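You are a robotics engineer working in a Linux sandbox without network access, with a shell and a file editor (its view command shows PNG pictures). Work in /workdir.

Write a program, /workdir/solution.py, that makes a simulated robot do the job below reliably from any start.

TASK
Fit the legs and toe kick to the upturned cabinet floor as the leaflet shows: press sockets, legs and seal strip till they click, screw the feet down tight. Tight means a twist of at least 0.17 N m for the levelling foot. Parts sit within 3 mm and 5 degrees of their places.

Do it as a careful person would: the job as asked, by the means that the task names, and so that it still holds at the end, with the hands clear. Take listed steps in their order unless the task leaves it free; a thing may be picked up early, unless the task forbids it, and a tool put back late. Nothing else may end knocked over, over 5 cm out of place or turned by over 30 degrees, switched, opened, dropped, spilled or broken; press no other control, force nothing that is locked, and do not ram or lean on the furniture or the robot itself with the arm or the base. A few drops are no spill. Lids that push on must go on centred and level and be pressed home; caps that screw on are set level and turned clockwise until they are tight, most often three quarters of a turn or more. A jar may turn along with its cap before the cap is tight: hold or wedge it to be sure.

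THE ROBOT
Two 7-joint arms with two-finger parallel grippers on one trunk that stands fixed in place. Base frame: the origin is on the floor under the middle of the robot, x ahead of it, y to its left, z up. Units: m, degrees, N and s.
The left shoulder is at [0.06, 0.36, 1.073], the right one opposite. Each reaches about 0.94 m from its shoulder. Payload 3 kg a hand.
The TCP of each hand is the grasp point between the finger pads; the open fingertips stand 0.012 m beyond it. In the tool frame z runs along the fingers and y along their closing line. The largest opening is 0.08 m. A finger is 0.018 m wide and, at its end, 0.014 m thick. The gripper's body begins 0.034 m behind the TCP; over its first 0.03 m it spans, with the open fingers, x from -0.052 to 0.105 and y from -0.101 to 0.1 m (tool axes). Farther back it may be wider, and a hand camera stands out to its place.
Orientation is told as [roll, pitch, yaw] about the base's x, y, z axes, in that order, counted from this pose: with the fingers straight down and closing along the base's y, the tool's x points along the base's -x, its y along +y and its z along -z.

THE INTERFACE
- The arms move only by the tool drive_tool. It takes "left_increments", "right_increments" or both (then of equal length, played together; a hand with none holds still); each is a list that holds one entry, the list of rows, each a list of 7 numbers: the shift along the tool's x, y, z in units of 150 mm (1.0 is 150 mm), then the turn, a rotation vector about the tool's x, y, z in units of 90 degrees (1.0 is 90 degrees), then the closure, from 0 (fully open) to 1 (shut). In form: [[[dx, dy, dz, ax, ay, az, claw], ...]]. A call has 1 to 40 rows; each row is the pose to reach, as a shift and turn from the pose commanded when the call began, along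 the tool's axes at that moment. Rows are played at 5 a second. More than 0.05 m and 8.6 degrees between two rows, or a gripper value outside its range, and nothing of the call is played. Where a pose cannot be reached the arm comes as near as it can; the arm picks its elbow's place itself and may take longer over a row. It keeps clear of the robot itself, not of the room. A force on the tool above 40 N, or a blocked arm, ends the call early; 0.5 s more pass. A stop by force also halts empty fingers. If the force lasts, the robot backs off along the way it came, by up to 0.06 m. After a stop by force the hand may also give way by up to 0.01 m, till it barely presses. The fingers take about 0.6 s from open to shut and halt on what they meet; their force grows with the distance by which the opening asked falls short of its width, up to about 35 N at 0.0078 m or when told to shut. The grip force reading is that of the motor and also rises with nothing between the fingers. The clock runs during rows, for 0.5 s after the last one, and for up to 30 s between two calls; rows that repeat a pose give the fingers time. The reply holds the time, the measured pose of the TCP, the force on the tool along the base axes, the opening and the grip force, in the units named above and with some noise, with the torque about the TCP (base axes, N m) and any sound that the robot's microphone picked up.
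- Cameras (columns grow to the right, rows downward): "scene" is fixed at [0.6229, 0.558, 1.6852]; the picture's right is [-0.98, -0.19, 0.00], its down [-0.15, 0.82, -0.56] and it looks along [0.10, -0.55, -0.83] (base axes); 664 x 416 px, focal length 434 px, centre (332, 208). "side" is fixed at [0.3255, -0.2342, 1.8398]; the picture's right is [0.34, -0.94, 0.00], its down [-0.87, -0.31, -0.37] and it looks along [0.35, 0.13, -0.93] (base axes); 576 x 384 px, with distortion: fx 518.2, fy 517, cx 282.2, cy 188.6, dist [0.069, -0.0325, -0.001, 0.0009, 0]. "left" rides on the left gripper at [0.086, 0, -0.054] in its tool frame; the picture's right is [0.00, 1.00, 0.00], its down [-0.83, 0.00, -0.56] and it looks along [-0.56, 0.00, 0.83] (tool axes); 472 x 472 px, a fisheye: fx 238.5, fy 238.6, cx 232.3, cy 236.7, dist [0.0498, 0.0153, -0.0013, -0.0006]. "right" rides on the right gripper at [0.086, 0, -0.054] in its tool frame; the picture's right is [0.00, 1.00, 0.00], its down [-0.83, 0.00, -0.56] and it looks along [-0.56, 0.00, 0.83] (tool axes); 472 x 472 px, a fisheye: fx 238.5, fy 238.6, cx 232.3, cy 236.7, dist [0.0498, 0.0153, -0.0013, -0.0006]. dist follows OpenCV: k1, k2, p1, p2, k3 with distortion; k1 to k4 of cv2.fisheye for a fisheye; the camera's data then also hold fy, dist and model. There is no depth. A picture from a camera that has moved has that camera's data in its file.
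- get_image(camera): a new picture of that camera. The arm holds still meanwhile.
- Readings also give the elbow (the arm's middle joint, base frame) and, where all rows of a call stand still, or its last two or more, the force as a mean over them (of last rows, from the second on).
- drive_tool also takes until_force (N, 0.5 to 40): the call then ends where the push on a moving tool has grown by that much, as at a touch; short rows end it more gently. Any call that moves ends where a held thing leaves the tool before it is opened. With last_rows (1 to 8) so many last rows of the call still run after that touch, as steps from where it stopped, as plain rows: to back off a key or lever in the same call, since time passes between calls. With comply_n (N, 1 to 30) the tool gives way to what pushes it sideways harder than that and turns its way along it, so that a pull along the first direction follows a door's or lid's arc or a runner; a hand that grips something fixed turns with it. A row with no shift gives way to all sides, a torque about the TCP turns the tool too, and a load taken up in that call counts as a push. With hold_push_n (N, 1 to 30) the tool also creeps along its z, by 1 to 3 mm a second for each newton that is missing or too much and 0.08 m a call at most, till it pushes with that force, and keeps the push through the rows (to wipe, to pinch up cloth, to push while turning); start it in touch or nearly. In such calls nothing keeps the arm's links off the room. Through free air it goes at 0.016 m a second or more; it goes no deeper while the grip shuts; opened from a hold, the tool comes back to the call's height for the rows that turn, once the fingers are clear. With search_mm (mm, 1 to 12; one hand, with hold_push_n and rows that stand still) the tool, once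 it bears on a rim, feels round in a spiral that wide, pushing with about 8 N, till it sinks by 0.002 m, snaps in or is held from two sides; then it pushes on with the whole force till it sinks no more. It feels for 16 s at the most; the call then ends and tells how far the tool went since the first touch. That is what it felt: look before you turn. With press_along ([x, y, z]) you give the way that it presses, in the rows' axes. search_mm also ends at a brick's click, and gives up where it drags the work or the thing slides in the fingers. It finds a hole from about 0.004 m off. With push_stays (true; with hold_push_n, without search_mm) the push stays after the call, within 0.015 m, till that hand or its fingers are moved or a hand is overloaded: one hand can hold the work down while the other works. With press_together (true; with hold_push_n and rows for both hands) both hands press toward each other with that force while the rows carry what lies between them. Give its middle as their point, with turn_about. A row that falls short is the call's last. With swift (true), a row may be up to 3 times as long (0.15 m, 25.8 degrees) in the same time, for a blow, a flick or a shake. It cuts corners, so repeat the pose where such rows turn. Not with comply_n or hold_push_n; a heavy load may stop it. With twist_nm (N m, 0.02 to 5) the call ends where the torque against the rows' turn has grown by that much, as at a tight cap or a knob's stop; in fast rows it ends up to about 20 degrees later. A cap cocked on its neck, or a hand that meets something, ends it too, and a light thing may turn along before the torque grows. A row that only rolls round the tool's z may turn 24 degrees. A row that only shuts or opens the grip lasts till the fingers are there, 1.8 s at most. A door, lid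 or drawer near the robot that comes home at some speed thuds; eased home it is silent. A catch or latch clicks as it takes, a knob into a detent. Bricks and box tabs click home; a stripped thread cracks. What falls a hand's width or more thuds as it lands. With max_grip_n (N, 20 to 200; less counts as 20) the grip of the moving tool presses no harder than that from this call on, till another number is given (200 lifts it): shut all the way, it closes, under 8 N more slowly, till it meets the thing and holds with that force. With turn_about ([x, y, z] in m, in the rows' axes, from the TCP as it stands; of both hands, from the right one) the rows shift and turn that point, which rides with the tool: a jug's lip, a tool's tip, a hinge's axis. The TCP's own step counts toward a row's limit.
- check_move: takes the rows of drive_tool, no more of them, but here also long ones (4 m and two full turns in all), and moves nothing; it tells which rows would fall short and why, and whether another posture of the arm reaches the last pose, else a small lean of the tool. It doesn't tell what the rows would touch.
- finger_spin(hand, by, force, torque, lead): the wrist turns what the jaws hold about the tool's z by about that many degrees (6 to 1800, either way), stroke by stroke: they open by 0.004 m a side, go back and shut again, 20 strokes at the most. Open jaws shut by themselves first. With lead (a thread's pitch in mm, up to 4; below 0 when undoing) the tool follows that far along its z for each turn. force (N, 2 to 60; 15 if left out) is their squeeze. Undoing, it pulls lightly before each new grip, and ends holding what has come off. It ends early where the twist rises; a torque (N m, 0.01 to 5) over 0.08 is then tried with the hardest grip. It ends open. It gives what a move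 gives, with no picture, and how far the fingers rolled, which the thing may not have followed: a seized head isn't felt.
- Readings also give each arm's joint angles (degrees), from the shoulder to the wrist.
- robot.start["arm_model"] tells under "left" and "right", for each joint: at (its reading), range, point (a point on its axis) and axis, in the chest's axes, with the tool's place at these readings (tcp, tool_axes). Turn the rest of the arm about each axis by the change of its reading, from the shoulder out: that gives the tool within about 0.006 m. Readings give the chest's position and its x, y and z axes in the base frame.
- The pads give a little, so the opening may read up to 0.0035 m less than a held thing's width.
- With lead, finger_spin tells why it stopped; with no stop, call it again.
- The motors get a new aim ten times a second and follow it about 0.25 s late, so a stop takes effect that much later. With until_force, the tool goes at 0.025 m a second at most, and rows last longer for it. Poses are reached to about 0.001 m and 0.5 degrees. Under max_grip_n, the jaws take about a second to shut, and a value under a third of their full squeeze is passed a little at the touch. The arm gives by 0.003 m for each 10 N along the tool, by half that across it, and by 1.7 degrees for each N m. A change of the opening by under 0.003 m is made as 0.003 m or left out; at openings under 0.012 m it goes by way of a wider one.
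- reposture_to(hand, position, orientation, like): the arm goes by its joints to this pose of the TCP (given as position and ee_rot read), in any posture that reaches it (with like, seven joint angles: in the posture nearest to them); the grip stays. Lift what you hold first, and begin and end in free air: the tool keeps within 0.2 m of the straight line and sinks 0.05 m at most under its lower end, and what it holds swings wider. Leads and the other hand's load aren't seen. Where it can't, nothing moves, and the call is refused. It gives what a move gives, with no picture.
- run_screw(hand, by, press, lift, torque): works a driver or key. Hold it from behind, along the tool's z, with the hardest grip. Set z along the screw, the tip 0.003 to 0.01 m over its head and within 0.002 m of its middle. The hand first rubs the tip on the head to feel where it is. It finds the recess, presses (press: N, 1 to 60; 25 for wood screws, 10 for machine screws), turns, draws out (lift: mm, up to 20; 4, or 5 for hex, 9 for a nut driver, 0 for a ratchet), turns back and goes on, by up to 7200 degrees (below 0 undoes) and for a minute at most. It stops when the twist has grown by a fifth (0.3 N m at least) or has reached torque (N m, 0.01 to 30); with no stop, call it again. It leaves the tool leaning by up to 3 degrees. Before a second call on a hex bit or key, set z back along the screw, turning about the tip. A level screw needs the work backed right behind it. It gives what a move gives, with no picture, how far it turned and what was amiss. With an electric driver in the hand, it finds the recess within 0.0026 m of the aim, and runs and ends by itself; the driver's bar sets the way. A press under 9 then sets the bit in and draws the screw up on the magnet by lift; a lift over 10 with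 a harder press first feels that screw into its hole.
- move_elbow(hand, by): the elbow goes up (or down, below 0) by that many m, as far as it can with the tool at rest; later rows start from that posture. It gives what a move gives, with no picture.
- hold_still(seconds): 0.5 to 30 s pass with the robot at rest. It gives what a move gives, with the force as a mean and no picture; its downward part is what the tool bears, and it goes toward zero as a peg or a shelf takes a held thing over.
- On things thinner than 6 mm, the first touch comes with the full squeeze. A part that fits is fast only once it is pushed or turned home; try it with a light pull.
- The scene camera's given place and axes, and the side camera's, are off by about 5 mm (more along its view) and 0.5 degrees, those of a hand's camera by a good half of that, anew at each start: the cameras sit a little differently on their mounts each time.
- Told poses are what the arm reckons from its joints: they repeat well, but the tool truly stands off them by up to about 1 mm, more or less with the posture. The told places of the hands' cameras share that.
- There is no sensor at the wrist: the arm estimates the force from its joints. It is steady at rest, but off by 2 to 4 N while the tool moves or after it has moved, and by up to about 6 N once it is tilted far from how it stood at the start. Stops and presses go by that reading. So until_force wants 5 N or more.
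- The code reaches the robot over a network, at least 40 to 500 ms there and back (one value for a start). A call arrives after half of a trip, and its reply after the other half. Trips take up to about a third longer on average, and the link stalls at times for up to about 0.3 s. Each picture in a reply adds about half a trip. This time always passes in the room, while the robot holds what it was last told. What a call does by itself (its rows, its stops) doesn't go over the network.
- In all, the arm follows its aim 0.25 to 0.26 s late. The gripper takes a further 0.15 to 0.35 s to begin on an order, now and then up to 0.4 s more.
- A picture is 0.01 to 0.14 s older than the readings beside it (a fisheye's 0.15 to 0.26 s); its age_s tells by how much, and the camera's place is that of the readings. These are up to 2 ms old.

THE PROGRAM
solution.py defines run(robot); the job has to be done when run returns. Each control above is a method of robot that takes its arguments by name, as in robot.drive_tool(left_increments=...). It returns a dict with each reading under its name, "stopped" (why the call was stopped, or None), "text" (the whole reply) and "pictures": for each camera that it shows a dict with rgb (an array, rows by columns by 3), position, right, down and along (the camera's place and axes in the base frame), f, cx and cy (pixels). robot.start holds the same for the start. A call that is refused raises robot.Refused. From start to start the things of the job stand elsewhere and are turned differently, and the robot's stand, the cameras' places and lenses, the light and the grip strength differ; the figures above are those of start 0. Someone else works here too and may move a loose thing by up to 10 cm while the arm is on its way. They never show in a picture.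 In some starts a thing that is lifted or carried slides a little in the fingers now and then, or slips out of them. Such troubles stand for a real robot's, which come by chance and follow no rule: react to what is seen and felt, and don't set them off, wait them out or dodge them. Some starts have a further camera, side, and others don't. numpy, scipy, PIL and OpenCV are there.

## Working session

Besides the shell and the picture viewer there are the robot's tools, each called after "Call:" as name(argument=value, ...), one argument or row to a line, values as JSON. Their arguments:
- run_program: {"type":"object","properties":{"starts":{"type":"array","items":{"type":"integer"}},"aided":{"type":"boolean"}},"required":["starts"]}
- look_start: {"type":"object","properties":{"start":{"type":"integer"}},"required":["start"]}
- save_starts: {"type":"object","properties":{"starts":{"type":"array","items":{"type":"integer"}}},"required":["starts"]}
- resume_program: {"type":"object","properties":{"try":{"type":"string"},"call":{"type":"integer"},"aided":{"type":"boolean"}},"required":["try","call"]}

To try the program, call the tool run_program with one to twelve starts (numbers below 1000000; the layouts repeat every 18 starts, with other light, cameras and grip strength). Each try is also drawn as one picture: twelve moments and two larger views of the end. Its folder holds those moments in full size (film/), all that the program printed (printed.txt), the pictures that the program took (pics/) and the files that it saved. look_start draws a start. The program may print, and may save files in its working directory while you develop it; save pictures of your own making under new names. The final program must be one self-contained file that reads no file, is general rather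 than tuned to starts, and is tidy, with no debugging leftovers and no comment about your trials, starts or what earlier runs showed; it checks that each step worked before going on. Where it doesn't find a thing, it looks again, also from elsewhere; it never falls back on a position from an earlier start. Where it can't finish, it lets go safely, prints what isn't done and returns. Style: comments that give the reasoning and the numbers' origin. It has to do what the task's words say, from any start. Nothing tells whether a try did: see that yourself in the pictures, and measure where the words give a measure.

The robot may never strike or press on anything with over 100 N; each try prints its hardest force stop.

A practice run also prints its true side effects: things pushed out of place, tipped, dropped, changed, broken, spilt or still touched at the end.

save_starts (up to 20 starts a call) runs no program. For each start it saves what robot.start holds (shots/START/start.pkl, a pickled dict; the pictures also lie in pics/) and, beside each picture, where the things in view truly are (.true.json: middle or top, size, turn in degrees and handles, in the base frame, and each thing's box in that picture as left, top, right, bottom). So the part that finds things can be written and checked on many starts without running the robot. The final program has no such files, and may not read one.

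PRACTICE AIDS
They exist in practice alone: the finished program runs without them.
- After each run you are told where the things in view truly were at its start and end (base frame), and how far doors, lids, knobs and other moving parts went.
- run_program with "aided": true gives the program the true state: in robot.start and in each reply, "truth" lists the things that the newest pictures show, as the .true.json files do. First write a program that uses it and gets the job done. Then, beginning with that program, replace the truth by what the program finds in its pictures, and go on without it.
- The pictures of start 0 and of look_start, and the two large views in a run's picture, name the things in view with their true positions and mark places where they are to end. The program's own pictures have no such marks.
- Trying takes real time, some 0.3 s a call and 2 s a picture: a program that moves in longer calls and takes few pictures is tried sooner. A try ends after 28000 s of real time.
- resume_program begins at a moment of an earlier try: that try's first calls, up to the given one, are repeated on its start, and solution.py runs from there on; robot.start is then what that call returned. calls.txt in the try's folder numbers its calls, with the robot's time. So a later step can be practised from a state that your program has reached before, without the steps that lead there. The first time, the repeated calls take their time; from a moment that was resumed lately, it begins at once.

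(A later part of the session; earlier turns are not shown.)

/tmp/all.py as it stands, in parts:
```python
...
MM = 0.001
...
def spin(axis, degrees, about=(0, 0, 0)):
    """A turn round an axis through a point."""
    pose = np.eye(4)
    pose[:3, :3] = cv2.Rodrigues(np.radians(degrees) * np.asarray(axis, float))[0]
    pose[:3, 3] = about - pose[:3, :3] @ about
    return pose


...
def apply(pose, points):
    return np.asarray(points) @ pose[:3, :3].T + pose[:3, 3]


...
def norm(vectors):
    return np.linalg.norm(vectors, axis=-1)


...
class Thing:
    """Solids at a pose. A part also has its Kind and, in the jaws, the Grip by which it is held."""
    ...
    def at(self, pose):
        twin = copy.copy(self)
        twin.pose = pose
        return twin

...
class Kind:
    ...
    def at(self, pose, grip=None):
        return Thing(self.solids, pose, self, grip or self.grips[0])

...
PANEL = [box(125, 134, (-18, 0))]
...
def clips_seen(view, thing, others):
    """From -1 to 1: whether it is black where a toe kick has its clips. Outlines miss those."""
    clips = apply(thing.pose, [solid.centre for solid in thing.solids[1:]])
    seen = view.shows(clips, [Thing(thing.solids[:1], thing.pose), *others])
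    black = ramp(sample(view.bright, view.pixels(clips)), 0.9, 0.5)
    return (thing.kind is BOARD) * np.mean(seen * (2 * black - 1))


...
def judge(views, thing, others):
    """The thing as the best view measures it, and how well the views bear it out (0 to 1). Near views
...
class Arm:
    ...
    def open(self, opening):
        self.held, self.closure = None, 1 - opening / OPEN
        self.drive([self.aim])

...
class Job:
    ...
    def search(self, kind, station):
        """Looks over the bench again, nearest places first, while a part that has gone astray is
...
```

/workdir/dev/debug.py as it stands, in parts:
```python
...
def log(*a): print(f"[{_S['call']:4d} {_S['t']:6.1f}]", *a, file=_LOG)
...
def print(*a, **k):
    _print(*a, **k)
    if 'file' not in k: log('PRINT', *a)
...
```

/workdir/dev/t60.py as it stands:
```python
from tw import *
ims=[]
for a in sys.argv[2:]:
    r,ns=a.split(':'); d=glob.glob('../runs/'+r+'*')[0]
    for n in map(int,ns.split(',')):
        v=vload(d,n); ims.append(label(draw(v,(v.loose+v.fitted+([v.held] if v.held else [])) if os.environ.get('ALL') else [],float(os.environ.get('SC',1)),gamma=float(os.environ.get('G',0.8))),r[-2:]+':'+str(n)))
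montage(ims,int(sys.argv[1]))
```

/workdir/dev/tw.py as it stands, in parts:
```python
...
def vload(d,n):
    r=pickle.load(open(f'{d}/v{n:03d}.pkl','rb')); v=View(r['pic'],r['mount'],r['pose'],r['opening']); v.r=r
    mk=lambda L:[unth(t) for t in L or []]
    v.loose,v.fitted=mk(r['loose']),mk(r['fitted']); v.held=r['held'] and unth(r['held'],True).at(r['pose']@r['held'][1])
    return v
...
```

Call:
run_program(
  starts=[91,92,93,94,95,96,97,98,99,100,101,102],
  aided=true,
)

```text
start 91: the program ran to its end; ended at 1344 s after 705 calls; force stops 0; side effects: none; picture: runs/057_start91/film.png
truly, at the start (base frame, m): toe kick board middle [0.774, -0.394, 0.76], turned -179.0 degrees; leg socket middle [0.568, 0.317, 0.74], turned 157.0 degrees; leg socket middle [0.768, 0.133, 0.74], turned -166.0 degrees; leg socket middle [0.561, 0.198, 0.74], turned 110.0 degrees; leg socket middle [0.677, 0.357, 0.74], turned -87.0 degrees; cabinet leg middle [0.671, 0.221, 0.736], turned 48.0 degrees; cabinet leg middle [0.785, 0.236, 0.736], turned 95.0 degrees; cabinet leg middle [0.934, 0.252, 0.736], turned 170.0 degrees; cabinet leg middle [0.811, 0.355, 0.736], turned 75.0 degrees; levelling foot middle [0.571, -0.28, 0.736], turned -108.0 degrees; levelling foot middle [0.656, -0.285, 0.736], turned -73.0 degrees; levelling foot middle [0.742, -0.285, 0.736], turned -110.0 degrees; levelling foot middle [0.869, -0.288, 0.736], turned -110.0 degrees; floor seal strip middle [0.68, -0.502, 0.73], turned 0.0 degrees; cabinet floor panel middle [0.688, -0.085, 0.729], turned -90.0 degrees; door plank middle [0.655, 0.428, 0.732], turned 0.0 degrees
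truly, at the end (base frame, m): toe kick board middle [0.629, -0.086, 0.778], turned -90.0 degrees; leg socket middle [0.772, 0.009, 0.748], turned -180.0 degrees; leg socket middle [0.642, 0.009, 0.748], turned 180.0 degrees; leg socket middle [0.772, -0.181, 0.748], turned 90.0 degrees; leg socket middle [0.642, -0.181, 0.748], turned 0.0 degrees; cabinet leg middle [0.772, 0.009, 0.783], turned 45.0 degrees; cabinet leg middle [0.642, 0.009, 0.783], turned 75.0 degrees; cabinet leg middle [0.642, -0.181, 0.783], turned 120.0 degrees; cabinet leg middle [0.772, -0.181, 0.783], turned 62.0 degrees; levelling foot middle [0.642, 0.009, 0.824], turned 10.0 degrees; levelling foot middle [0.772, -0.181, 0.824], turned 1.0 degrees; levelling foot middle [0.772, 0.009, 0.824], turned 25.0 degrees; levelling foot middle [0.642, -0.181, 0.824], turned 10.0 degrees; floor seal strip middle [0.603, -0.086, 0.819], turned 90.0 degrees; door plank middle [0.655, 0.578, 0.732], turned 0.0 degrees; door plank middle [0.655, 0.503, 0.732], turned 0.0 degrees
All parts are fitted.

start 92: the program ran to its end; ended at 1836 s after 852 calls; force stops 0; side effects: none; picture: runs/057_start92/film.png
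truly, at the start (base frame, m): toe kick board middle [0.835, -0.404, 0.76], turned -2.0 degrees; leg socket middle [0.575, 0.106, 0.74], turned 58.0 degrees; leg socket middle [0.715, 0.319, 0.74], turned 19.0 degrees; leg socket middle [0.637, 0.349, 0.74], turned 171.0 degrees; leg socket middle [0.686, 0.203, 0.74], turned 111.0 degrees; cabinet leg middle [0.69, 0.129, 0.736], turned 2.0 degrees; cabinet leg middle [0.606, 0.26, 0.736], turned -91.0 degrees; cabinet leg middle [0.805, 0.243, 0.736], turned 19.0 degrees; cabinet leg middle [0.876, 0.356, 0.736], turned -41.0 degrees; levelling foot middle [0.611, -0.287, 0.736], turned 30.0 degrees; levelling foot middle [0.721, -0.287, 0.736], turned -70.0 degrees; levelling foot middle [0.628, -0.394, 0.736], turned -101.0 degrees; levelling foot middle [0.827, -0.31, 0.736], turned 26.0 degrees; floor seal strip middle [0.715, -0.488, 0.73], turned 3.0 degrees; cabinet floor panel middle [0.688, -0.085, 0.729], turned -90.0 degrees; door plank middle [0.655, 0.428, 0.732], turned 0.0 degrees
truly, at the end (base frame, m): toe kick board middle [0.629, -0.087, 0.778], turned -90.0 degrees; leg socket middle [0.772, 0.009, 0.748], turned 90.0 degrees; leg socket middle [0.642, 0.009, 0.748], turned -1.0 degrees; leg socket middle [0.642, -0.181, 0.748], turned 90.0 degrees; leg socket middle [0.772, -0.181, 0.748], turned 90.0 degrees; cabinet leg middle [0.772, -0.181, 0.783], turned 60.0 degrees; cabinet leg middle [0.772, 0.009, 0.783], turned 6.0 degrees; cabinet leg middle [0.642, -0.181, 0.783], turned -64.0 degrees; cabinet leg middle [0.642, 0.009, 0.783], turned 75.0 degrees; levelling foot middle [0.772, -0.181, 0.824], turned 135.0 degrees; levelling foot middle [0.642, 0.009, 0.824], turned 49.0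 degrees; levelling foot middle [0.772, 0.009, 0.824], turned 64.0 degrees; levelling foot middle [0.642, -0.181, 0.824], turned 146.0 degrees; floor seal strip middle [0.604, -0.087, 0.819], turned 90.0 degrees; door plank middle [0.655, 0.578, 0.732], turned 0.0 degrees; door plank middle [0.655, 0.503, 0.732], turned 0.0 degrees
Trouble: the leg slipped out of the right hand.
Trouble: the leg is not where it was.
All parts are fitted.

start 93: the program ran to its end; ended at 1565 s after 790 calls; force stops 0; side effects: none; picture: runs/057_start93/film.png
truly, at the start (base frame, m): toe kick board middle [0.684, -0.389, 0.76], turned -176.0 degrees; leg socket middle [0.731, 0.275, 0.74], turned 33.0 degrees; leg socket middle [0.693, 0.123, 0.74], turned 85.0 degrees; leg socket middle [0.771, 0.124, 0.74], turned 23.0 degrees; leg socket middle [0.687, 0.357, 0.74], turned 13.0 degrees; cabinet leg middle [0.598, 0.17, 0.736], turned 71.0 degrees; cabinet leg middle [0.931, 0.374, 0.736], turned 160.0 degrees; cabinet leg middle [0.845, 0.251, 0.736], turned -104.0 degrees; cabinet leg middle [0.582, 0.3, 0.736], turned -14.0 degrees; levelling foot middle [0.58, -0.274, 0.736], turned 147.0 degrees; levelling foot middle [0.677, -0.289, 0.736], turned -92.0 degrees; levelling foot middle [0.768, -0.291, 0.736], turned -77.0 degrees; levelling foot middle [0.896, -0.35, 0.736], turned -98.0 degrees; floor seal strip middle [0.761, -0.484, 0.73], turned -4.0 degrees; door plank middle [0.655, 0.428, 0.732], turned 0.0 degrees; cabinet floor panel middle [0.688, -0.085, 0.729], turned -90.0 degrees
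truly, at the end (base frame, m): toe kick board middle [0.629, -0.085, 0.778], turned -90.0 degrees; leg socket middle [0.642, -0.18, 0.748], turned 0.0 degrees; leg socket middle [0.773, 0.01, 0.748], turned 90.0 degrees; leg socket middle [0.643, 0.01, 0.748], turned 90.0 degrees; leg socket middle [0.772, -0.18, 0.748], turned -91.0 degrees; cabinet leg middle [0.773, 0.01, 0.783], turned -60.0 degrees; cabinet leg middle [0.642, -0.18, 0.783], turned 69.0 degrees; cabinet leg middle [0.643, 0.01, 0.783], turned 59.0 degrees; cabinet leg middle [0.772, -0.18, 0.783], turned 75.0 degrees; levelling foot middle [0.643, 0.01, 0.824], turned -138.0 degrees; levelling foot middle [0.772, -0.18, 0.824], turned -11.0 degrees; levelling foot middle [0.773, 0.01, 0.824], turned -48.0 degrees; levelling foot middle [0.642, -0.18, 0.824], turned -174.0 degrees; floor seal strip middle [0.604, -0.085, 0.818], turned 90.0 degrees; door plank middle [0.655, 0.578, 0.732], turned 0.0 degrees; door plank middle [0.655, 0.503, 0.732], turned 0.0 degrees
Trouble: the socket slipped out of the left hand.
Trouble: the socket slipped out of the right hand.
All parts are fitted.

start 94: the program ran to its end; ended at 1495 s after 698 calls; force stops 0; side effects: none; picture: runs/057_start94/film.png
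truly, at the start (base frame, m): toe kick board middle [0.694, -0.403, 0.76], turned 178.0 degrees; leg socket middle [0.688, 0.338, 0.74], turned 41.0 degrees; leg socket middle [0.57, 0.113, 0.74], turned 34.0 degrees; leg socket middle [0.579, 0.208, 0.74], turned 27.0 degrees; leg socket middle [0.572, 0.306, 0.74], turned 163.0 degrees; cabinet leg middle [0.731, 0.132, 0.736], turned -48.0 degrees; cabinet leg middle [0.873, 0.308, 0.736], turned 26.0 degrees; cabinet leg middle [0.755, 0.226, 0.736], turned -128.0 degrees; cabinet leg middle [0.654, 0.209, 0.736], turned -79.0 degrees; levelling foot middle [0.579, -0.321, 0.736], turned 86.0 degrees; levelling foot middle [0.678, -0.322, 0.736], turned -96.0 degrees; levelling foot middle [0.765, -0.311, 0.736], turned -94.0 degrees; levelling foot middle [0.94, -0.31, 0.736], turned -102.0 degrees; floor seal strip middle [0.665, -0.491, 0.73], turned 8.0 degrees; door plank middle [0.655, 0.428, 0.732], turned 0.0 degrees; cabinet floor panel middle [0.688, -0.085, 0.729], turned -90.0 degrees
truly, at the end (base frame, m): toe kick board middle [0.629, -0.086, 0.778], turned -90.0 degrees; leg socket middle [0.642, -0.181, 0.748], turned 91.0 degrees; leg socket middle [0.772, -0.181, 0.748], turned 0.0 degrees; leg socket middle [0.642, 0.009, 0.748], turned 0.0 degrees; leg socket middle [0.772, 0.009, 0.748], turned -180.0 degrees; cabinet leg middle [0.642, 0.009, 0.783], turned 75.0 degrees; cabinet leg middle [0.642, -0.181, 0.783], turned 60.0 degrees; cabinet leg middle [0.772, -0.181, 0.783], turned 60.0 degrees; cabinet leg middle [0.772, 0.009, 0.783], turned 45.0 degrees; levelling foot middle [0.642, 0.009, 0.824], turned -139.0 degrees; levelling foot middle [0.772, 0.009, 0.824], turned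 69.0 degrees; levelling foot middle [0.772, -0.181, 0.824], turned 26.0 degrees; levelling foot middle [0.642, -0.181, 0.824], turned -5.0 degrees; floor seal strip middle [0.604, -0.086, 0.818], turned 90.0 degrees; door plank middle [0.655, 0.578, 0.732], turned 0.0 degrees; door plank middle [0.655, 0.503, 0.732], turned 0.0 degrees
All parts are fitted.

start 95: the program ran to its end; ended at 1023 s after 470 calls; force stops 9, the hardest at 42 N; side effects: none; picture: runs/057_start95/film.png
truly, at the start (base frame, m): toe kick board middle [0.79, -0.483, 0.76], turned 180.0 degrees; leg socket middle [0.741, 0.101, 0.74], turned 60.0 degrees; leg socket middle [0.674, 0.197, 0.74], turned -105.0 degrees; leg socket middle [0.688, 0.299, 0.74], turned -173.0 degrees; leg socket middle [0.91, 0.328, 0.74], turned 113.0 degrees; cabinet leg middle [0.616, 0.061, 0.736], turned -171.0 degrees; cabinet leg middle [0.58, 0.202, 0.736], turned -133.0 degrees; cabinet leg middle [0.773, 0.207, 0.736], turned 171.0 degrees; cabinet leg middle [0.837, 0.082, 0.736], turned 97.0 degrees; levelling foot middle [0.721, -0.399, 0.736], turned -67.0 degrees; levelling foot middle [0.735, -0.323, 0.736], turned -87.0 degrees; levelling foot middle [0.803, -0.37, 0.736], turned -2.0 degrees; levelling foot middle [0.902, -0.366, 0.736], turned -21.0 degrees; floor seal strip middle [0.747, -0.547, 0.73], turned -1.0 degrees; cabinet floor panel middle [0.738, -0.135, 0.729], turned -90.0 degrees
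truly, at the end (base frame, m): toe kick board middle [0.79, -0.483, 0.76], turned 180.0 degrees; leg socket middle [0.822, -0.041, 0.748], turned 0.0 degrees; leg socket middle [0.822, -0.231, 0.748], turned -90.0 degrees; leg socket middle [0.692, -0.041, 0.748], turned -180.0 degrees; leg socket middle [0.692, -0.231, 0.748], turned 0.0 degrees; cabinet leg middle [0.616, 0.061, 0.736], turned -171.0 degrees; cabinet leg middle [0.636, -0.347, 0.757], turned -164.0 degrees; cabinet leg middle [0.773, 0.207, 0.736], turned 171.0 degrees; cabinet leg middle [0.837, 0.082, 0.736], turned 97.0 degrees; levelling foot middle [0.721, -0.399, 0.736], turned -67.0 degrees; levelling foot middle [0.735, -0.323, 0.736], turned -87.0 degrees; levelling foot middle [0.803, -0.37, 0.736], turned -2.0 degrees; levelling foot middle [0.902, -0.366, 0.736], turned -21.0 degrees; floor seal strip middle [0.747, -0.547, 0.73], turned -1.0 degrees; door plank middle [0.705, 0.528, 0.732], turned 0.0 degrees; door plank middle [0.705, 0.453, 0.732], turned 0.0 degrees
Trouble: the leg did not click.
Trouble: the leg did not click.
Trouble: the leg is not where it was.
Trouble: the leg did not click.
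Trouble: the leg did not click.
Trouble: the leg did not click.
Trouble: the leg did not click.
Trouble: the leg did not click.
Trouble: the leg did not click.
Trouble: the leg did not click.
Not done: leg, leg, leg, leg, toe kick, foot, foot, foot, foot, seal strip.

start 96: the program ran to its end; ended at 1444 s after 757 calls; force stops 0; side effects: none; picture: runs/057_start96/film.png
truly, at the start (base frame, m): toe kick board middle [0.816, -0.399, 0.76], turned -176.0 degrees; leg socket middle [0.725, 0.339, 0.74], turned -105.0 degrees; leg socket middle [0.56, 0.312, 0.74], turned -2.0 degrees; leg socket middle [0.809, 0.324, 0.74], turned 104.0 degrees; leg socket middle [0.78, 0.206, 0.74], turned -167.0 degrees; cabinet leg middle [0.705, 0.252, 0.736], turned -76.0 degrees; cabinet leg middle [0.749, 0.105, 0.736], turned -24.0 degrees; cabinet leg middle [0.917, 0.258, 0.736], turned -51.0 degrees; cabinet leg middle [0.628, 0.107, 0.736], turned 12.0 degrees; levelling foot middle [0.579, -0.346, 0.736], turned 168.0 degrees; levelling foot middle [0.659, -0.311, 0.736], turned -97.0 degrees; levelling foot middle [0.755, -0.277, 0.736], turned -103.0 degrees; levelling foot middle [0.865, -0.289, 0.736], turned -106.0 degrees; floor seal strip middle [0.664, -0.472, 0.73], turned 179.0 degrees; door plank middle [0.655, 0.428, 0.732], turned 0.0 degrees; cabinet floor panel middle [0.688, -0.085, 0.729], turned -90.0 degrees
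truly, at the end (base frame, m): toe kick board middle [0.629, -0.086, 0.778], turned -90.0 degrees; leg socket middle [0.643, 0.01, 0.748], turned -90.0 degrees; leg socket middle [0.773, 0.009, 0.748], turned 0.0 degrees; leg socket middle [0.772, -0.181, 0.748], turned 90.0 degrees; leg socket middle [0.642, -0.18, 0.748], turned 179.0 degrees; cabinet leg middle [0.773, 0.009, 0.783], turned 27.0 degrees; cabinet leg middle [0.772, -0.181, 0.783], turned 60.0 degrees; cabinet leg middle [0.642, -0.18, 0.783], turned 44.0 degrees; cabinet leg middle [0.643, 0.01, 0.783], turned -72.0 degrees; levelling foot middle [0.773, 0.009, 0.824], turned 93.0 degrees; levelling foot middle [0.643, 0.01, 0.824], turned 23.0 degrees; levelling foot middle [0.772, -0.181, 0.824], turned 17.0 degrees; levelling foot middle [0.642, -0.18, 0.824], turned 28.0 degrees; floor seal strip middle [0.604, -0.086, 0.819], turned -90.0 degrees; door plank middle [0.655, 0.578, 0.732], turned 0.0 degrees; door plank middle [0.655, 0.503, 0.732], turned 0.0 degrees
Trouble: the socket slipped out of the right hand.
All parts are fitted.

start 97: the program ran to its end; ended at 1911 s after 884 calls; force stops 0; side effects: none; picture: runs/057_start97/film.png
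truly, at the start (base frame, m): toe kick board middle [0.72, -0.403, 0.76], turned 2.0 degrees; leg socket middle [0.608, 0.094, 0.74], turned 176.0 degrees; leg socket middle [0.862, 0.374, 0.74], turned -59.0 degrees; leg socket middle [0.721, 0.099, 0.74], turned -88.0 degrees; leg socket middle [0.651, 0.32, 0.74], turned 153.0 degrees; cabinet leg middle [0.755, 0.205, 0.736], turned -135.0 degrees; cabinet leg middle [0.658, 0.186, 0.736], turned -17.0 degrees; cabinet leg middle [0.726, 0.322, 0.736], turned 83.0 degrees; cabinet leg middle [0.559, 0.224, 0.736], turned -3.0 degrees; levelling foot middle [0.537, -0.309, 0.736], turned 40.0 degrees; levelling foot middle [0.663, -0.292, 0.736], turned -3.0 degrees; levelling foot middle [0.731, -0.271, 0.736], turned 178.0 degrees; levelling foot middle [0.911, -0.275, 0.736], turned -113.0 degrees; floor seal strip middle [0.661, -0.475, 0.73], turned -176.0 degrees; cabinet floor panel middle [0.688, -0.085, 0.729], turned -90.0 degrees
truly, at the end (base frame, m): toe kick board middle [0.629, -0.086, 0.778], turned -90.0 degrees; leg socket middle [0.772, -0.18, 0.748], turned 90.0 degrees; leg socket middle [0.642, -0.18, 0.748], turned -90.0 degrees; leg socket middle [0.642, 0.01, 0.748], turned -90.0 degrees; leg socket middle [0.772, 0.01, 0.748], turned 0.0 degrees; cabinet leg middle [0.642, 0.01, 0.783], turned 75.0 degrees; cabinet leg middle [0.772, -0.18, 0.783], turned 59.0 degrees; cabinet leg middle [0.642, -0.18, 0.783], turned 60.0 degrees; cabinet leg middle [0.772, 0.01, 0.783], turned -61.0 degrees; levelling foot middle [0.772, 0.01, 0.824], turned 174.0 degrees; levelling foot middle [0.772, -0.18, 0.824], turned -168.0 degrees; levelling foot middle [0.642, 0.01, 0.824], turned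 -77.0 degrees; levelling foot middle [0.642, -0.18, 0.824], turned -8.0 degrees; floor seal strip middle [0.604, -0.086, 0.819], turned -90.0 degrees; door plank middle [0.655, 0.578, 0.732], turned 0.0 degrees; door plank middle [0.655, 0.503, 0.732], turned 0.0 degrees
All parts are fitted.

start 98: the program ran to its end; ended at 1461 s after 741 calls; force stops 0; side effects: none; picture: runs/057_start98/film.png
truly, at the start (base frame, m): toe kick board middle [0.681, -0.393, 0.76], turned -178.0 degrees; leg socket middle [0.816, 0.348, 0.74], turned -81.0 degrees; leg socket middle [0.701, 0.274, 0.74], turned -105.0 degrees; leg socket middle [0.55, 0.223, 0.74], turned 177.0 degrees; leg socket middle [0.785, 0.196, 0.74], turned -160.0 degrees; cabinet leg middle [0.93, 0.314, 0.736], turned -72.0 degrees; cabinet leg middle [0.59, 0.336, 0.736], turned 153.0 degrees; cabinet leg middle [0.567, 0.162, 0.736], turned 143.0 degrees; cabinet leg middle [0.672, 0.167, 0.736], turned -98.0 degrees; levelling foot middle [0.577, -0.301, 0.736], turned 92.0 degrees; levelling foot middle [0.671, -0.309, 0.736], turned -104.0 degrees; levelling foot middle [0.76, -0.3, 0.736], turned -112.0 degrees; levelling foot middle [0.862, -0.304, 0.736], turned 176.0 degrees; floor seal strip middle [0.699, -0.484, 0.73], turned 7.0 degrees; door plank middle [0.655, 0.578, 0.732], turned 0.0 degrees; door plank middle [0.655, 0.503, 0.732], turned 0.0 degrees
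truly, at the end (base frame, m): toe kick board middle [0.629, -0.085, 0.778], turned -90.0 degrees; leg socket middle [0.642, -0.18, 0.748], turned -90.0 degrees; leg socket middle [0.774, 0.009, 0.748], turned -90.0 degrees; leg socket middle [0.772, -0.181, 0.748], turned 90.0 degrees; leg socket middle [0.644, 0.01, 0.748], turned 179.0 degrees; cabinet leg middle [0.642, -0.18, 0.783], turned 6.0 degrees; cabinet leg middle [0.644, 0.01, 0.783], turned 165.0 degrees; cabinet leg middle [0.774, 0.009, 0.783], turned -65.0 degrees; cabinet leg middle [0.772, -0.181, 0.783], turned 60.0 degrees; levelling foot middle [0.772, -0.181, 0.824], turned -149.0 degrees; levelling foot middle [0.644, 0.01, 0.824], turned 16.0 degrees; levelling foot middle [0.774, 0.009, 0.824], turned -82.0 degrees; levelling foot middle [0.642, -0.18, 0.824], turned -19.0 degrees; floor seal strip middle [0.604, -0.085, 0.819], turned 90.0 degrees; door plank middle [0.655, 0.578, 0.732], turned 0.0 degrees; door plank middle [0.655, 0.503, 0.732], turned 0.0 degrees
Trouble: the leg slipped out of the left hand.
Trouble: the seal strip slipped out of the right hand.
All parts are fitted.

start 99: the program ran to its end; ended at 1287 s after 708 calls; force stops 0; side effects: none; picture: runs/057_start99/film.png
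truly, at the start (base frame, m): toe kick board middle [0.695, -0.393, 0.76], turned -178.0 degrees; leg socket middle [0.568, 0.125, 0.74], turned 178.0 degrees; leg socket middle [0.606, 0.356, 0.74], turned -10.0 degrees; leg socket middle [0.805, 0.375, 0.74], turned 102.0 degrees; leg socket middle [0.786, 0.249, 0.74], turned -164.0 degrees; cabinet leg middle [0.784, 0.143, 0.736], turned -46.0 degrees; cabinet leg middle [0.579, 0.253, 0.736], turned -100.0 degrees; cabinet leg middle [0.659, 0.111, 0.736], turned -130.0 degrees; cabinet leg middle [0.68, 0.222, 0.736], turned -83.0 degrees; levelling foot middle [0.56, -0.284, 0.736], turned -70.0 degrees; levelling foot middle [0.647, -0.278, 0.736], turned 50.0 degrees; levelling foot middle [0.744, -0.301, 0.736], turned -114.0 degrees; levelling foot middle [0.885, -0.345, 0.736], turned -39.0 degrees; floor seal strip middle [0.707, -0.47, 0.73], turned 1.0 degrees; cabinet floor panel middle [0.688, -0.085, 0.729], turned -90.0 degrees; door plank middle [0.655, 0.428, 0.732], turned 0.0 degrees
truly, at the end (base frame, m): toe kick board middle [0.629, -0.087, 0.778], turned -90.0 degrees; leg socket middle [0.772, 0.009, 0.748], turned -180.0 degrees; leg socket middle [0.642, -0.181, 0.748], turned -90.0 degrees; leg socket middle [0.642, 0.009, 0.748], turned 90.0 degrees; leg socket middle [0.772, -0.181, 0.748], turned -180.0 degrees; cabinet leg middle [0.772, 0.009, 0.783], turned 45.0 degrees; cabinet leg middle [0.642, 0.009, 0.783], turned 75.0 degrees; cabinet leg middle [0.642, -0.181, 0.783], turned 60.0 degrees; cabinet leg middle [0.772, -0.181, 0.783], turned 60.0 degrees; levelling foot middle [0.772, -0.181, 0.824], turned 35.0 degrees; levelling foot middle [0.642, 0.009, 0.824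], turned 155.0 degrees; levelling foot middle [0.772, 0.009, 0.824], turned 21.0 degrees; levelling foot middle [0.642, -0.181, 0.824], turned 112.0 degrees; floor seal strip middle [0.604, -0.087, 0.819], turned 90.0 degrees; door plank middle [0.655, 0.578, 0.732], turned 0.0 degrees; door plank middle [0.655, 0.503, 0.732], turned 0.0 degrees
Trouble: the socket slipped out of the left hand.
All parts are fitted.

start 100: the program ran to its end; ended at 1446 s after 767 calls; force stops 0; side effects: none; picture: runs/057_start100/film.png
truly, at the start (base frame, m): toe kick board middle [0.682, -0.394, 0.76], turned 178.0 degrees; leg socket middle [0.684, 0.332, 0.74], turned 15.0 degrees; leg socket middle [0.758, 0.195, 0.74], turned -103.0 degrees; leg socket middle [0.615, 0.221, 0.74], turned 15.0 degrees; leg socket middle [0.583, 0.129, 0.74], turned 42.0 degrees; cabinet leg middle [0.577, 0.346, 0.736], turned 132.0 degrees; cabinet leg middle [0.55, 0.221, 0.736], turned 103.0 degrees; cabinet leg middle [0.822, 0.306, 0.736], turned 132.0 degrees; cabinet leg middle [0.933, 0.234, 0.736], turned -3.0 degrees; levelling foot middle [0.586, -0.291, 0.736], turned 50.0 degrees; levelling foot middle [0.681, -0.268, 0.736], turned -90.0 degrees; levelling foot middle [0.779, -0.28, 0.736], turned -80.0 degrees; levelling foot middle [0.913, -0.359, 0.736], turned 57.0 degrees; floor seal strip middle [0.772, -0.478, 0.73], turned -3.0 degrees; cabinet floor panel middle [0.688, -0.085, 0.729], turned -90.0 degrees; door plank middle [0.655, 0.428, 0.732], turned 0.0 degrees
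truly, at the end (base frame, m): toe kick board middle [0.628, -0.085, 0.778], turned -90.0 degrees; leg socket middle [0.642, -0.181, 0.748], turned -90.0 degrees; leg socket middle [0.642, 0.009, 0.748], turned -90.0 degrees; leg socket middle [0.772, -0.181, 0.748], turned -90.0 degrees; leg socket middle [0.772, 0.009, 0.748], turned 90.0 degrees; cabinet leg middle [0.772, -0.181, 0.783], turned 165.0 degrees; cabinet leg middle [0.772, 0.009, 0.783], turned -30.0 degrees; cabinet leg middle [0.642, 0.009, 0.783], turned -86.0 degrees; cabinet leg middle [0.642, -0.181, 0.783], turned 69.0 degrees; levelling foot middle [0.772, -0.181, 0.824], turned 170.0 degrees; levelling foot middle [0.642, 0.009, 0.824], turned 0.0 degrees; levelling foot middle [0.772, 0.009, 0.824], turned 18.0 degrees; levelling foot middle [0.642, -0.181, 0.824], turned -152.0 degrees; floor seal strip middle [0.603, -0.085, 0.819], turned 90.0 degrees; door plank middle [0.655, 0.578, 0.732], turned 0.0 degrees; door plank middle [0.655, 0.503, 0.732], turned 0.0 degrees
Trouble: the right hand did not get hold of the socket.
All parts are fitted.

start 101: the program ran to its end; ended at 1801 s after 769 calls; force stops 0; side effects: none; picture: runs/057_start101/film.png
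truly, at the start (base frame, m): toe kick board middle [0.695, -0.375, 0.76], turned -178.0 degrees; leg socket middle [0.673, 0.2, 0.74], turned 136.0 degrees; leg socket middle [0.606, 0.108, 0.74], turned 35.0 degrees; leg socket middle [0.735, 0.355, 0.74], turned 120.0 degrees; leg socket middle [0.779, 0.198, 0.74], turned 171.0 degrees; cabinet leg middle [0.771, 0.115, 0.736], turned 149.0 degrees; cabinet leg middle [0.786, 0.284, 0.736], turned 112.0 degrees; cabinet leg middle [0.612, 0.288, 0.736], turned -41.0 degrees; cabinet leg middle [0.93, 0.254, 0.736], turned -77.0 degrees; levelling foot middle [0.579, -0.279, 0.736], turned -4.0 degrees; levelling foot middle [0.658, -0.262, 0.736], turned -91.0 degrees; levelling foot middle [0.737, -0.265, 0.736], turned 84.0 degrees; levelling foot middle [0.917, -0.318, 0.736], turned 7.0 degrees; floor seal strip middle [0.745, -0.463, 0.73], turned 10.0 degrees; door plank middle [0.655, 0.428, 0.732], turned 0.0 degrees; door plank middle [0.655, 0.503, 0.732], turned 0.0 degrees
truly, at the end (base frame, m): toe kick board middle [0.629, -0.085, 0.778], turned -90.0 degrees; leg socket middle [0.772, 0.009, 0.748], turned 180.0 degrees; leg socket middle [0.772, -0.181, 0.748], turned 0.0 degrees; leg socket middle [0.642, -0.181, 0.748], turned -180.0 degrees; leg socket middle [0.642, 0.009, 0.748], turned 179.0 degrees; cabinet leg middle [0.642, 0.009, 0.783], turned -91.0 degrees; cabinet leg middle [0.772, -0.181, 0.783], turned -179.0 degrees; cabinet leg middle [0.772, 0.009, 0.783], turned 29.0 degrees; cabinet leg middle [0.642, -0.181, 0.783], turned -107.0 degrees; levelling foot middle [0.772, 0.009, 0.824], turned 146.0 degrees; levelling foot middle [0.772, -0.181, 0.824], turned -46.0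 degrees; levelling foot middle [0.642, 0.009, 0.824], turned -171.0 degrees; levelling foot middle [0.642, -0.181, 0.824], turned 8.0 degrees; floor seal strip middle [0.604, -0.085, 0.819], turned 90.0 degrees; door plank middle [0.655, 0.578, 0.732], turned 0.0 degrees; door plank middle [0.655, 0.503, 0.732], turned 0.0 degrees
Trouble: the leg slipped out of the left hand.
Trouble: the toe kick slipped out of the right hand.
All parts are fitted.

start 102: the program ran to its end; ended at 1360 s after 730 calls; force stops 0; side effects: none; picture: runs/057_start102/film.png
truly, at the start (base frame, m): toe kick board middle [0.681, -0.392, 0.76], turned 179.0 degrees; leg socket middle [0.647, 0.093, 0.74], turned 94.0 degrees; leg socket middle [0.701, 0.345, 0.74], turned -172.0 degrees; leg socket middle [0.904, 0.23, 0.74], turned 75.0 degrees; leg socket middle [0.583, 0.184, 0.74], turned -41.0 degrees; cabinet leg middle [0.719, 0.145, 0.736], turned 76.0 degrees; cabinet leg middle [0.74, 0.225, 0.736], turned -14.0 degrees; cabinet leg middle [0.817, 0.258, 0.736], turned -62.0 degrees; cabinet leg middle [0.832, 0.377, 0.736], turned -45.0 degrees; levelling foot middle [0.586, -0.295, 0.736], turned 32.0 degrees; levelling foot middle [0.667, -0.29, 0.736], turned -86.0 degrees; levelling foot middle [0.913, -0.346, 0.736], turned 98.0 degrees; levelling foot middle [0.773, -0.274, 0.736], turned 98.0 degrees; floor seal strip middle [0.686, -0.468, 0.73], turned -6.0 degrees; door plank middle [0.655, 0.428, 0.732], turned 0.0 degrees; cabinet floor panel middle [0.688, -0.085, 0.729], turned -90.0 degrees
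truly, at the end (base frame, m): toe kick board middle [0.629, -0.086, 0.778], turned -90.0 degrees; leg socket middle [0.772, -0.181, 0.748], turned 90.0 degrees; leg socket middle [0.643, 0.009, 0.748], turned 180.0 degrees; leg socket middle [0.642, -0.181, 0.748], turned 90.0 degrees; leg socket middle [0.773, 0.009, 0.748], turned 0.0 degrees; cabinet leg middle [0.643, 0.009, 0.783], turned 75.0 degrees; cabinet leg middle [0.642, -0.181, 0.783], turned 60.0 degrees; cabinet leg middle [0.772, -0.181, 0.783], turned -154.0 degrees; cabinet leg middle [0.773, 0.009, 0.783], turned 49.0 degrees; levelling foot middle [0.773, 0.009, 0.824], turned -160.0 degrees; levelling foot middle [0.643, 0.009, 0.824], turned 19.0 degrees; levelling foot middle [0.642, -0.181, 0.824], turned -146.0 degrees; levelling foot middle [0.772, -0.181, 0.824], turned -156.0 degrees; floor seal strip middle [0.604, -0.086, 0.818], turned 90.0 degrees; door plank middle [0.655, 0.578, 0.732], turned 0.0 degrees; door plank middle [0.655, 0.503, 0.732], turned 0.0 degrees
Trouble: the leg is not where it was.
All parts are fitted.
```

```bash
cd /workdir/dev; W=200 ./B 057_start95 190 330 | grep -v "found $" | head -50
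```

```text
[ 192 350.0] > hand_over left [737.04 -57.48 854.22] lean [-52.5 0. ] yaw -90.0 Grasp(right leg38@[737. -73.2 868.6] g0 [737.04 -83.52 880.4 ] lean [52.5 -0. ] yaw 90.0 cost 0)
[ 204 369.6] look 34 right HELD l leg err(tool) [11.7 -0. 2. ] tilt 142 vs 37 yaw 0
[ 204 369.6] hold 34 leg moved [-0.2 -1.2 -0.4] 0.3 sup 0.71
[ 217 390.2] look 35 right HELD r leg err(tool) [ 5.2 -0.1 10.6] tilt 142 vs 37 yaw 0
[ 217 390.2] hold 35 leg moved [-0.9 0.3 0.1] 1.4 sup 0.63
[ 221 396.4] look 36 right HELD r leg err(tool) [ 5.4 -2.3 11.3] tilt 178 vs 0 yaw 0
[ 221 396.4] hold 36 leg moved [ 0.4 0. -0.7] 0.2 sup 0.78
[ 224 409.9] < set_on [821.32 -39.24 798.62] lean [ 8.27 -13.95] yaw 30.0 0.4s z 811.3
[ 229 417.7] PRINT Trouble: the leg did not click.
[ 232 420.4] look 37 right HELD r leg err(tool) [ 5.9 -1.9 10.8] tilt 180 vs 0 yaw 0
[ 232 420.4] hold 37 leg moved [ 1.4 0.3 -0.7] 0.4 sup 0.75
[ 236 435.1] < set_on [820.48 -40.35 798.26] lean [ 8.43 -14.29] yaw 29.8 0.3s z 811.4
[ 241 442.9] PRINT Trouble: the leg did not click.
[ 242 444.1] > lay_down right 0
[ 242 444.1] < choose_grasp Grasp(right leg@[ 641.7 -343.6 757.6] g0 [ 641.22 -344.47 773.22] lean [12.99 -7.5 ] yaw 60.0 cost 36) 1.3s 
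[ 242 444.1] < choose_grasp Grasp(right leg@[ 641.7 -343.6 757.6] g0 [ 641.22 -344.47 773.22] lean [12.99 -7.5 ] yaw 60.0 cost 36) 1.2s 
[ 248 460.6] < lay_down None 5.3s 
[ 248 460.6] < choose_grasp Grasp(right leg@[ 641.7 -343.6 757.6] g0 [ 641.22 -344.47 773.22] lean [12.99 -7.5 ] yaw 60.0 cost 36) 8.7s 
[ 251 473.1] PRINT Trouble: the leg is not where it was.
[ 286 554.2] found seal strip90@[ 747.4 -545.5 730.9] 0.94
[ 322 666.0] found leg@[ 642.5 -339.2 757.6] 0.84 | leg@[ 637.2 -346.1 757.6] 0.87 | leg@[ 644.6 -344.9 757.6] 0.87
[ 322 666.0] < choose_grasp Grasp(right leg@[ 637.2 -346.1 757.6] g0 [ 636.28 -346.05 773.22] lean [ 0. -15.] yaw 0.0 cost 36) 9.2s 
```

```bash
cd /workdir/dev; W=230 ./T 057_start95 "did not click" 14 0 | head -36
```

```text
--- 057_start95 229
[ 215 388.6] . l 6 [ 612.7 505.6 1015.9] [-4.9, -0.7, -8.5] F [-0.3, -1.6, 0.8] o 0.0445 0.0 
[ 216 390.2] . l 5 [ 599.8 558.7 1019.2] [0.0, -0.1, -0.2] F [0.2, -0.3, 1.0] o 0.0445 0.1 
[ 217 390.2] look 35 right HELD r leg err(tool) [ 5.2 -0.1 10.6] tilt 142 vs 37 yaw 0
[ 217 390.2] hold 35 leg moved [-0.9 0.3 0.1] 1.4 sup 0.63
[ 217 390.2] ADVANCE leg 0
[ 217 390.2] > install right 0 [821.12 -39.56 799. ] lean [ 8.34 -14.13] yaw 30.0 0
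[ 217 390.2] > set_on right 0 [821.12 -39.56 799. ] lean [ 8.34 -14.13] yaw 30.0
[ 218 392.7] . r 6 [756. -72.7 833.1] [8.0, -41.7, 72.9] F [-4.5, -1.5, -2.6] o 0.0319 44.8 
[ 219 394.5] . r 6 [794.5 -53.3 847.3] [7.4, -22.9, 47.0] F [-5.0, 0.7, -1.3] o 0.0319 45.1 
[ 220 396.4] . r 6 [820.7 -39.4 832.8] [0.0, -16.4, 30.0] F [-2.9, 0.2, -0.6] o 0.0319 44.9 
[ 221 396.4] look 36 right HELD r leg err(tool) [ 5.4 -2.3 11.3] tilt 178 vs 0 yaw 0
[ 221 396.4] hold 36 leg moved [ 0.4 0. -0.7] 0.2 sup 0.78
[ 221 396.4] fit sight_seat [36] 4 step [-0.34 0.04 0.14 0. 0. -0.17] seen 0.35 sup 0.92
[ 222 400.5] . r 19 {'until_force': 6} [821.4 -38.8 811.7] [0.0, -16.4, 30.0] F [-2.9, 0.4, 1.3] o 0.0319 44.9 STOP  15 (right hand): touch
[ 223 402.0] . r 8 {'until_force': 6} [821.3 -38.7 811.7] [0.0, -16.3, 30.1] F [-2.1, 0.2, 0.7] o 0.0319 45.2 STOP  5 (right hand): touch
[ 224 409.9] . r 10 {'hold_push_n': 10, 'search_mm': 4} [820.7 -41.2 811.3] [1.0, -17.1, 30.0] F [-2.5, 1.3, -0.4] o 0.0319 44.5 {'the right tool went since the fi
[ 224 409.9] < set_on [821.32 -39.24 798.62] lean [ 8.27 -13.95] yaw 30.0 0.4s z 811.3
[ 224 409.9] > press_home right [821.32 -39.24 798.62] lean [ 8.27 -13.95] yaw 30.0
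[ 225 412.5] . r 10 {'hold_push_n': 30} [820.5 -41.2 811.3] [0.8, -18.1, 30.1] F [-3.5, 1.3, 31.4] o 0.0319 44.8 
[ 226 413.7] . r 3 [820.8 -41. 811.2] [0.8, -18.1, 30.1] F [-4.2, 1.2, 33.8] o 0.0319 45.0 
[ 227 414.9] . r 3 [820.9 -41. 811.2] [0.7, -18.3, 30.1] F [-3.5, 1.8, 36.4] o 0.0319 45.0 
[ 228 416.1] . r 3 [821.1 -40.6 811.3] [0.7, -18.5, 30.0] F [-4.9, -0.4, 2.2] o 0.0319 44.6 {} STOP  3 (right hand): the fo
[ 229 417.7] . r 5 {'hold_push_n': 2} [821.4 -40.5 811.3] [0.7, -18.5, 30.1] F [-4.7, 0.6, 2.3] o 0.0319 44.8 {} 
[ 229 417.7] PRINT Trouble: the leg did not click.
[ 229 417.7] > back_off
--- 057_start95 241
[ 227 414.9] . r 3 [820.9 -41. 811.2] [0.7, -18.3, 30.1] F [-3.5, 1.8, 36.4] o 0.0319 45.0 
[ 228 416.1] . r 3 [821.1 -40.6 811.3] [0.7, -18.5, 30.0] F [-4.9, -0.4, 2.2] o 0.0319 44.6 {} STOP  3 (right hand): the fo
[ 229 417.7] . r 5 {'hold_push_n': 2} [821.4 -40.5 811.3] [0.7, -18.5, 30.1] F [-4.7, 0.6, 2.3] o 0.0319 44.8 {} 
[ 229 417.7] PRINT Trouble: the leg did not click.
[ 229 417.7] > back_off
[ 230 419.0] . r 3 [821.4 -40.7 859.9] [0.7, -18.6, 30.1] F [-3.1, 0.8, -0.8] o 0.0319 45.5 {} 
[ 230 419.0] ADVANCE leg 0
[ 230 419.0] > install right 0 [821.32 -39.24 798.48] lean [ 8.24 -13.97] yaw 29.9 0
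[ 230 419.0] > set_on right 0 [821.32 -39.24 798.48] lean [ 8.24 -13.97] yaw 29.9
```

```bash
cd /workdir/dev; W=250 ./B 057_start95 0 193 | grep "found\|leg" | cut -c1-420 | tail -8;  W=900 ./B 057_start95 0 100 | grep "found" | tr '|' '\n' | grep leg; grep "look 3[2-4]" ../runs/057_start95/log.txt | cut -c1-60; SC=0.8 python3 t60.py 3 057_start95:33,34,35,36,37,38
```

```text
[ 73 101.1] found 
[ 95 168.8] found 
[ 114 200.3] found 
[ 137 239.2] found 
[ 160 278.2] found 
[ 182 316.3] found 
[ 182 316.3] < choose_grasp Grasp(left leg90@[589.3 210.7 736.7] g1 [575.35 195.01 740.45] lean [0. 0.] yaw 48.3 cost 38) 17.5s 
[ 192 350.0] > hand_over left [737.04 -57.48 854.22] lean [-52.5 0. ] yaw -90.0 Grasp(right leg38@[737. -73.2 868.6] g0 [737.04 -83.52 880.4 ] lean [52.5 -0. ] yaw 90.0 cost 0)
[ 73 101.1] found leg90@[615.3 61.1 736.7] 0.97 
 leg90@[836.8 82.2 736.7] 0.94 
 leg90@[772.5 207.3 736.7] 0.94 
 leg90@[587.2 210.6 736.7] 0.84 
[ 177  305.6]   look 32 right  HELD r socket err(tool) [ 0.4
[ 188  342.5]   look 33 left 
[ 204  369.6]   look 34 right  HELD l leg err(tool) [11.7 -0
```

View /workdir/v/a.png

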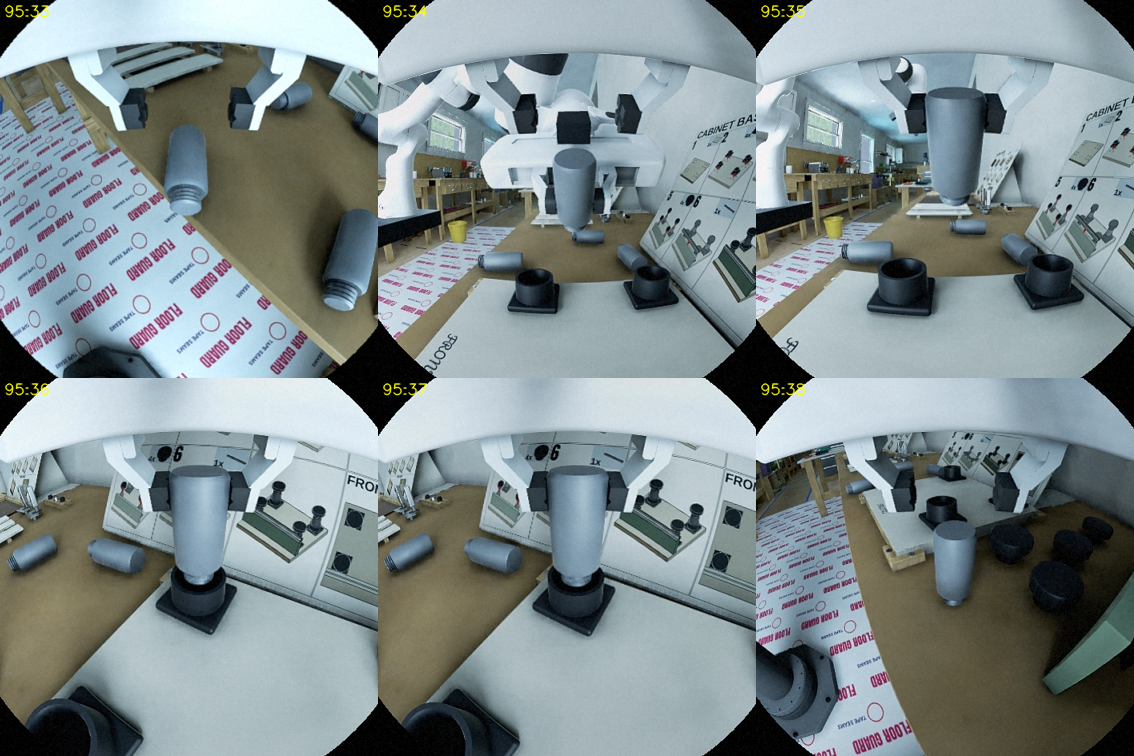

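```bash
cd /workdir/dev; cat > t78.py <<'E'
# confirm views of legs / toe kicks: support of the belief and of its turned twins
from tw import *
import re,glob
def twins(t):
    return [t.at(spin(Z,180,apply(t.pose,c))@t.pose) for c in (t.solids[0].centre,t.local_centre)]
rows=[]
for d in sorted(glob.glob('../runs/05[37]*')+glob.glob('../runs/04[45]*'))[int(sys.argv[1])::2]:
    L=open(d+'/log.txt').read().split('\n')
    for i,l in enumerate(L):
        g=re.search(r'> take Grasp\(\w+ (leg90|toe kick\d*)@\[ *([-\d.]+) +([-\d.]+) +([-\d.]+)',l)
        if g:
            m=next((re.search(r'look (\d+)',x) for x in L[i:i+60] if ' look ' in x),None)
            if not m: continue
            v=vload(d,int(m[1])); c=np.array([float(x) for x in g.groups()[1:]])*MM
            s=min(v.loose,key=lambda t:norm(t.centre-c))
            if norm(s.centre-c)>2*MM: continue
            others=[t for t in v.loose if t is not s]+v.fitted+[Thing(PANEL,v.r['panel'])]
            R=[judge([v],t,others) for t in [s]+twins(s)]
            S=[r[1]+0.2*clips_seen(v,r[0],others) for r in R]
            rows.append((S[0]-max(S[1:]),d[8:],m[1],s.kind.name,np.round(S,2)))
rows.sort(key=lambda r:r[0])
for k in ('leg','toe kick'):
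    K=[r for r in rows if r[3]==k]; print(k,len(K),'median margin',np.median([r[0] for r in K]).round(2))
    for r in K[:9]: print('  ',f'{r[0]:.2f}',*r[1:])
E
(timeout 560 python3 t78.py 0 > /tmp/a0 &  timeout 560 python3 t78.py 1 > /tmp/a1; wait); cat /tmp/a0 /tmp/a1
```

```text
leg 121 median margin 0.16
   -0.05 057_start102 37 leg [0.   0.03 0.05]
   -0.03 044_start47 44 leg [0.12 0.14 0.15]
   -0.02 057_start92 68 leg [0.   0.   0.02]
   -0.01 044_start49 49 leg [0.03 0.05 0.04]
   0.01 044_start53 44 leg [0.28 0.27 0.14]
   0.06 057_start102 45 leg [0.88 0.82 0.6 ]
   0.08 044_start53 31 leg [0.91 0.83 0.68]
   0.08 057_start92 80 leg [0.97 0.89 0.65]
   0.09 057_start96 58 leg [0.93 0.84 0.68]
toe kick 28 median margin 0.45
   0.09 045_start56 75 toe kick [1.09 0.99 0.99]
   0.10 045_start56 71 toe kick [1.06 0.96 0.96]
   0.12 045_start56 79 toe kick [0.88 0.76 0.76]
   0.12 045_start56 67 toe kick [1.07 0.95 0.94]
   0.25 045_start56 47 toe kick [0.97 0.72 0.09]
   0.27 053_start79 47 toe kick [0.95 0.68 0.03]
   0.30 044_start43 58 toe kick [0.94 0.64 0.04]
   0.31 057_start92 84 toe kick [0.94 0.64 0.02]
   0.37 057_start98 52 toe kick [0.99 0.62 0.08]
leg 114 median margin 0.18
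   -0.13 057_start95 33 leg [0.81 0.95 0.52]
   -0.04 044_start44 44 leg [0.08 0.12 0.04]
   0.00 044_start48 46 leg [0. 0. 0.]
   0.04 045_start62 51 leg [0.09 0.03 0.05]
   0.06 053_start80 47 leg [0.12 0.03 0.06]
   0.08 057_start93 56 leg [0.96 0.88 0.87]
   0.08 045_start55 41 leg [0.89 0.81 0.64]
   0.08 045_start57 45 leg [0.92 0.84 0.68]
   0.09 045_start60 50 leg [0.93 0.85 0.72]
toe kick 26 median margin 0.43
   0.26 057_start97 77 toe kick [ 0.93  0.67 -0.02]
   0.32 044_start50 48 toe kick [0.97 0.65 0.04]
   0.36 053_start88 53 toe kick [0.98 0.63 0.05]
   0.36 045_start62 59 toe kick [0.97 0.61 0.03]
   0.37 045_start64 50 toe kick [0.99 0.62 0.14]
   0.37 053_start82 50 toe kick [1.03 0.65 0.2 ]
   0.38 044_start52 47 toe kick [0.98 0.61 0.01]
   0.38 053_start86 48 toe kick [1.03 0.65 0.03]
   0.39 053_start80 70 toe kick [1.06 0.67 0.06]
```

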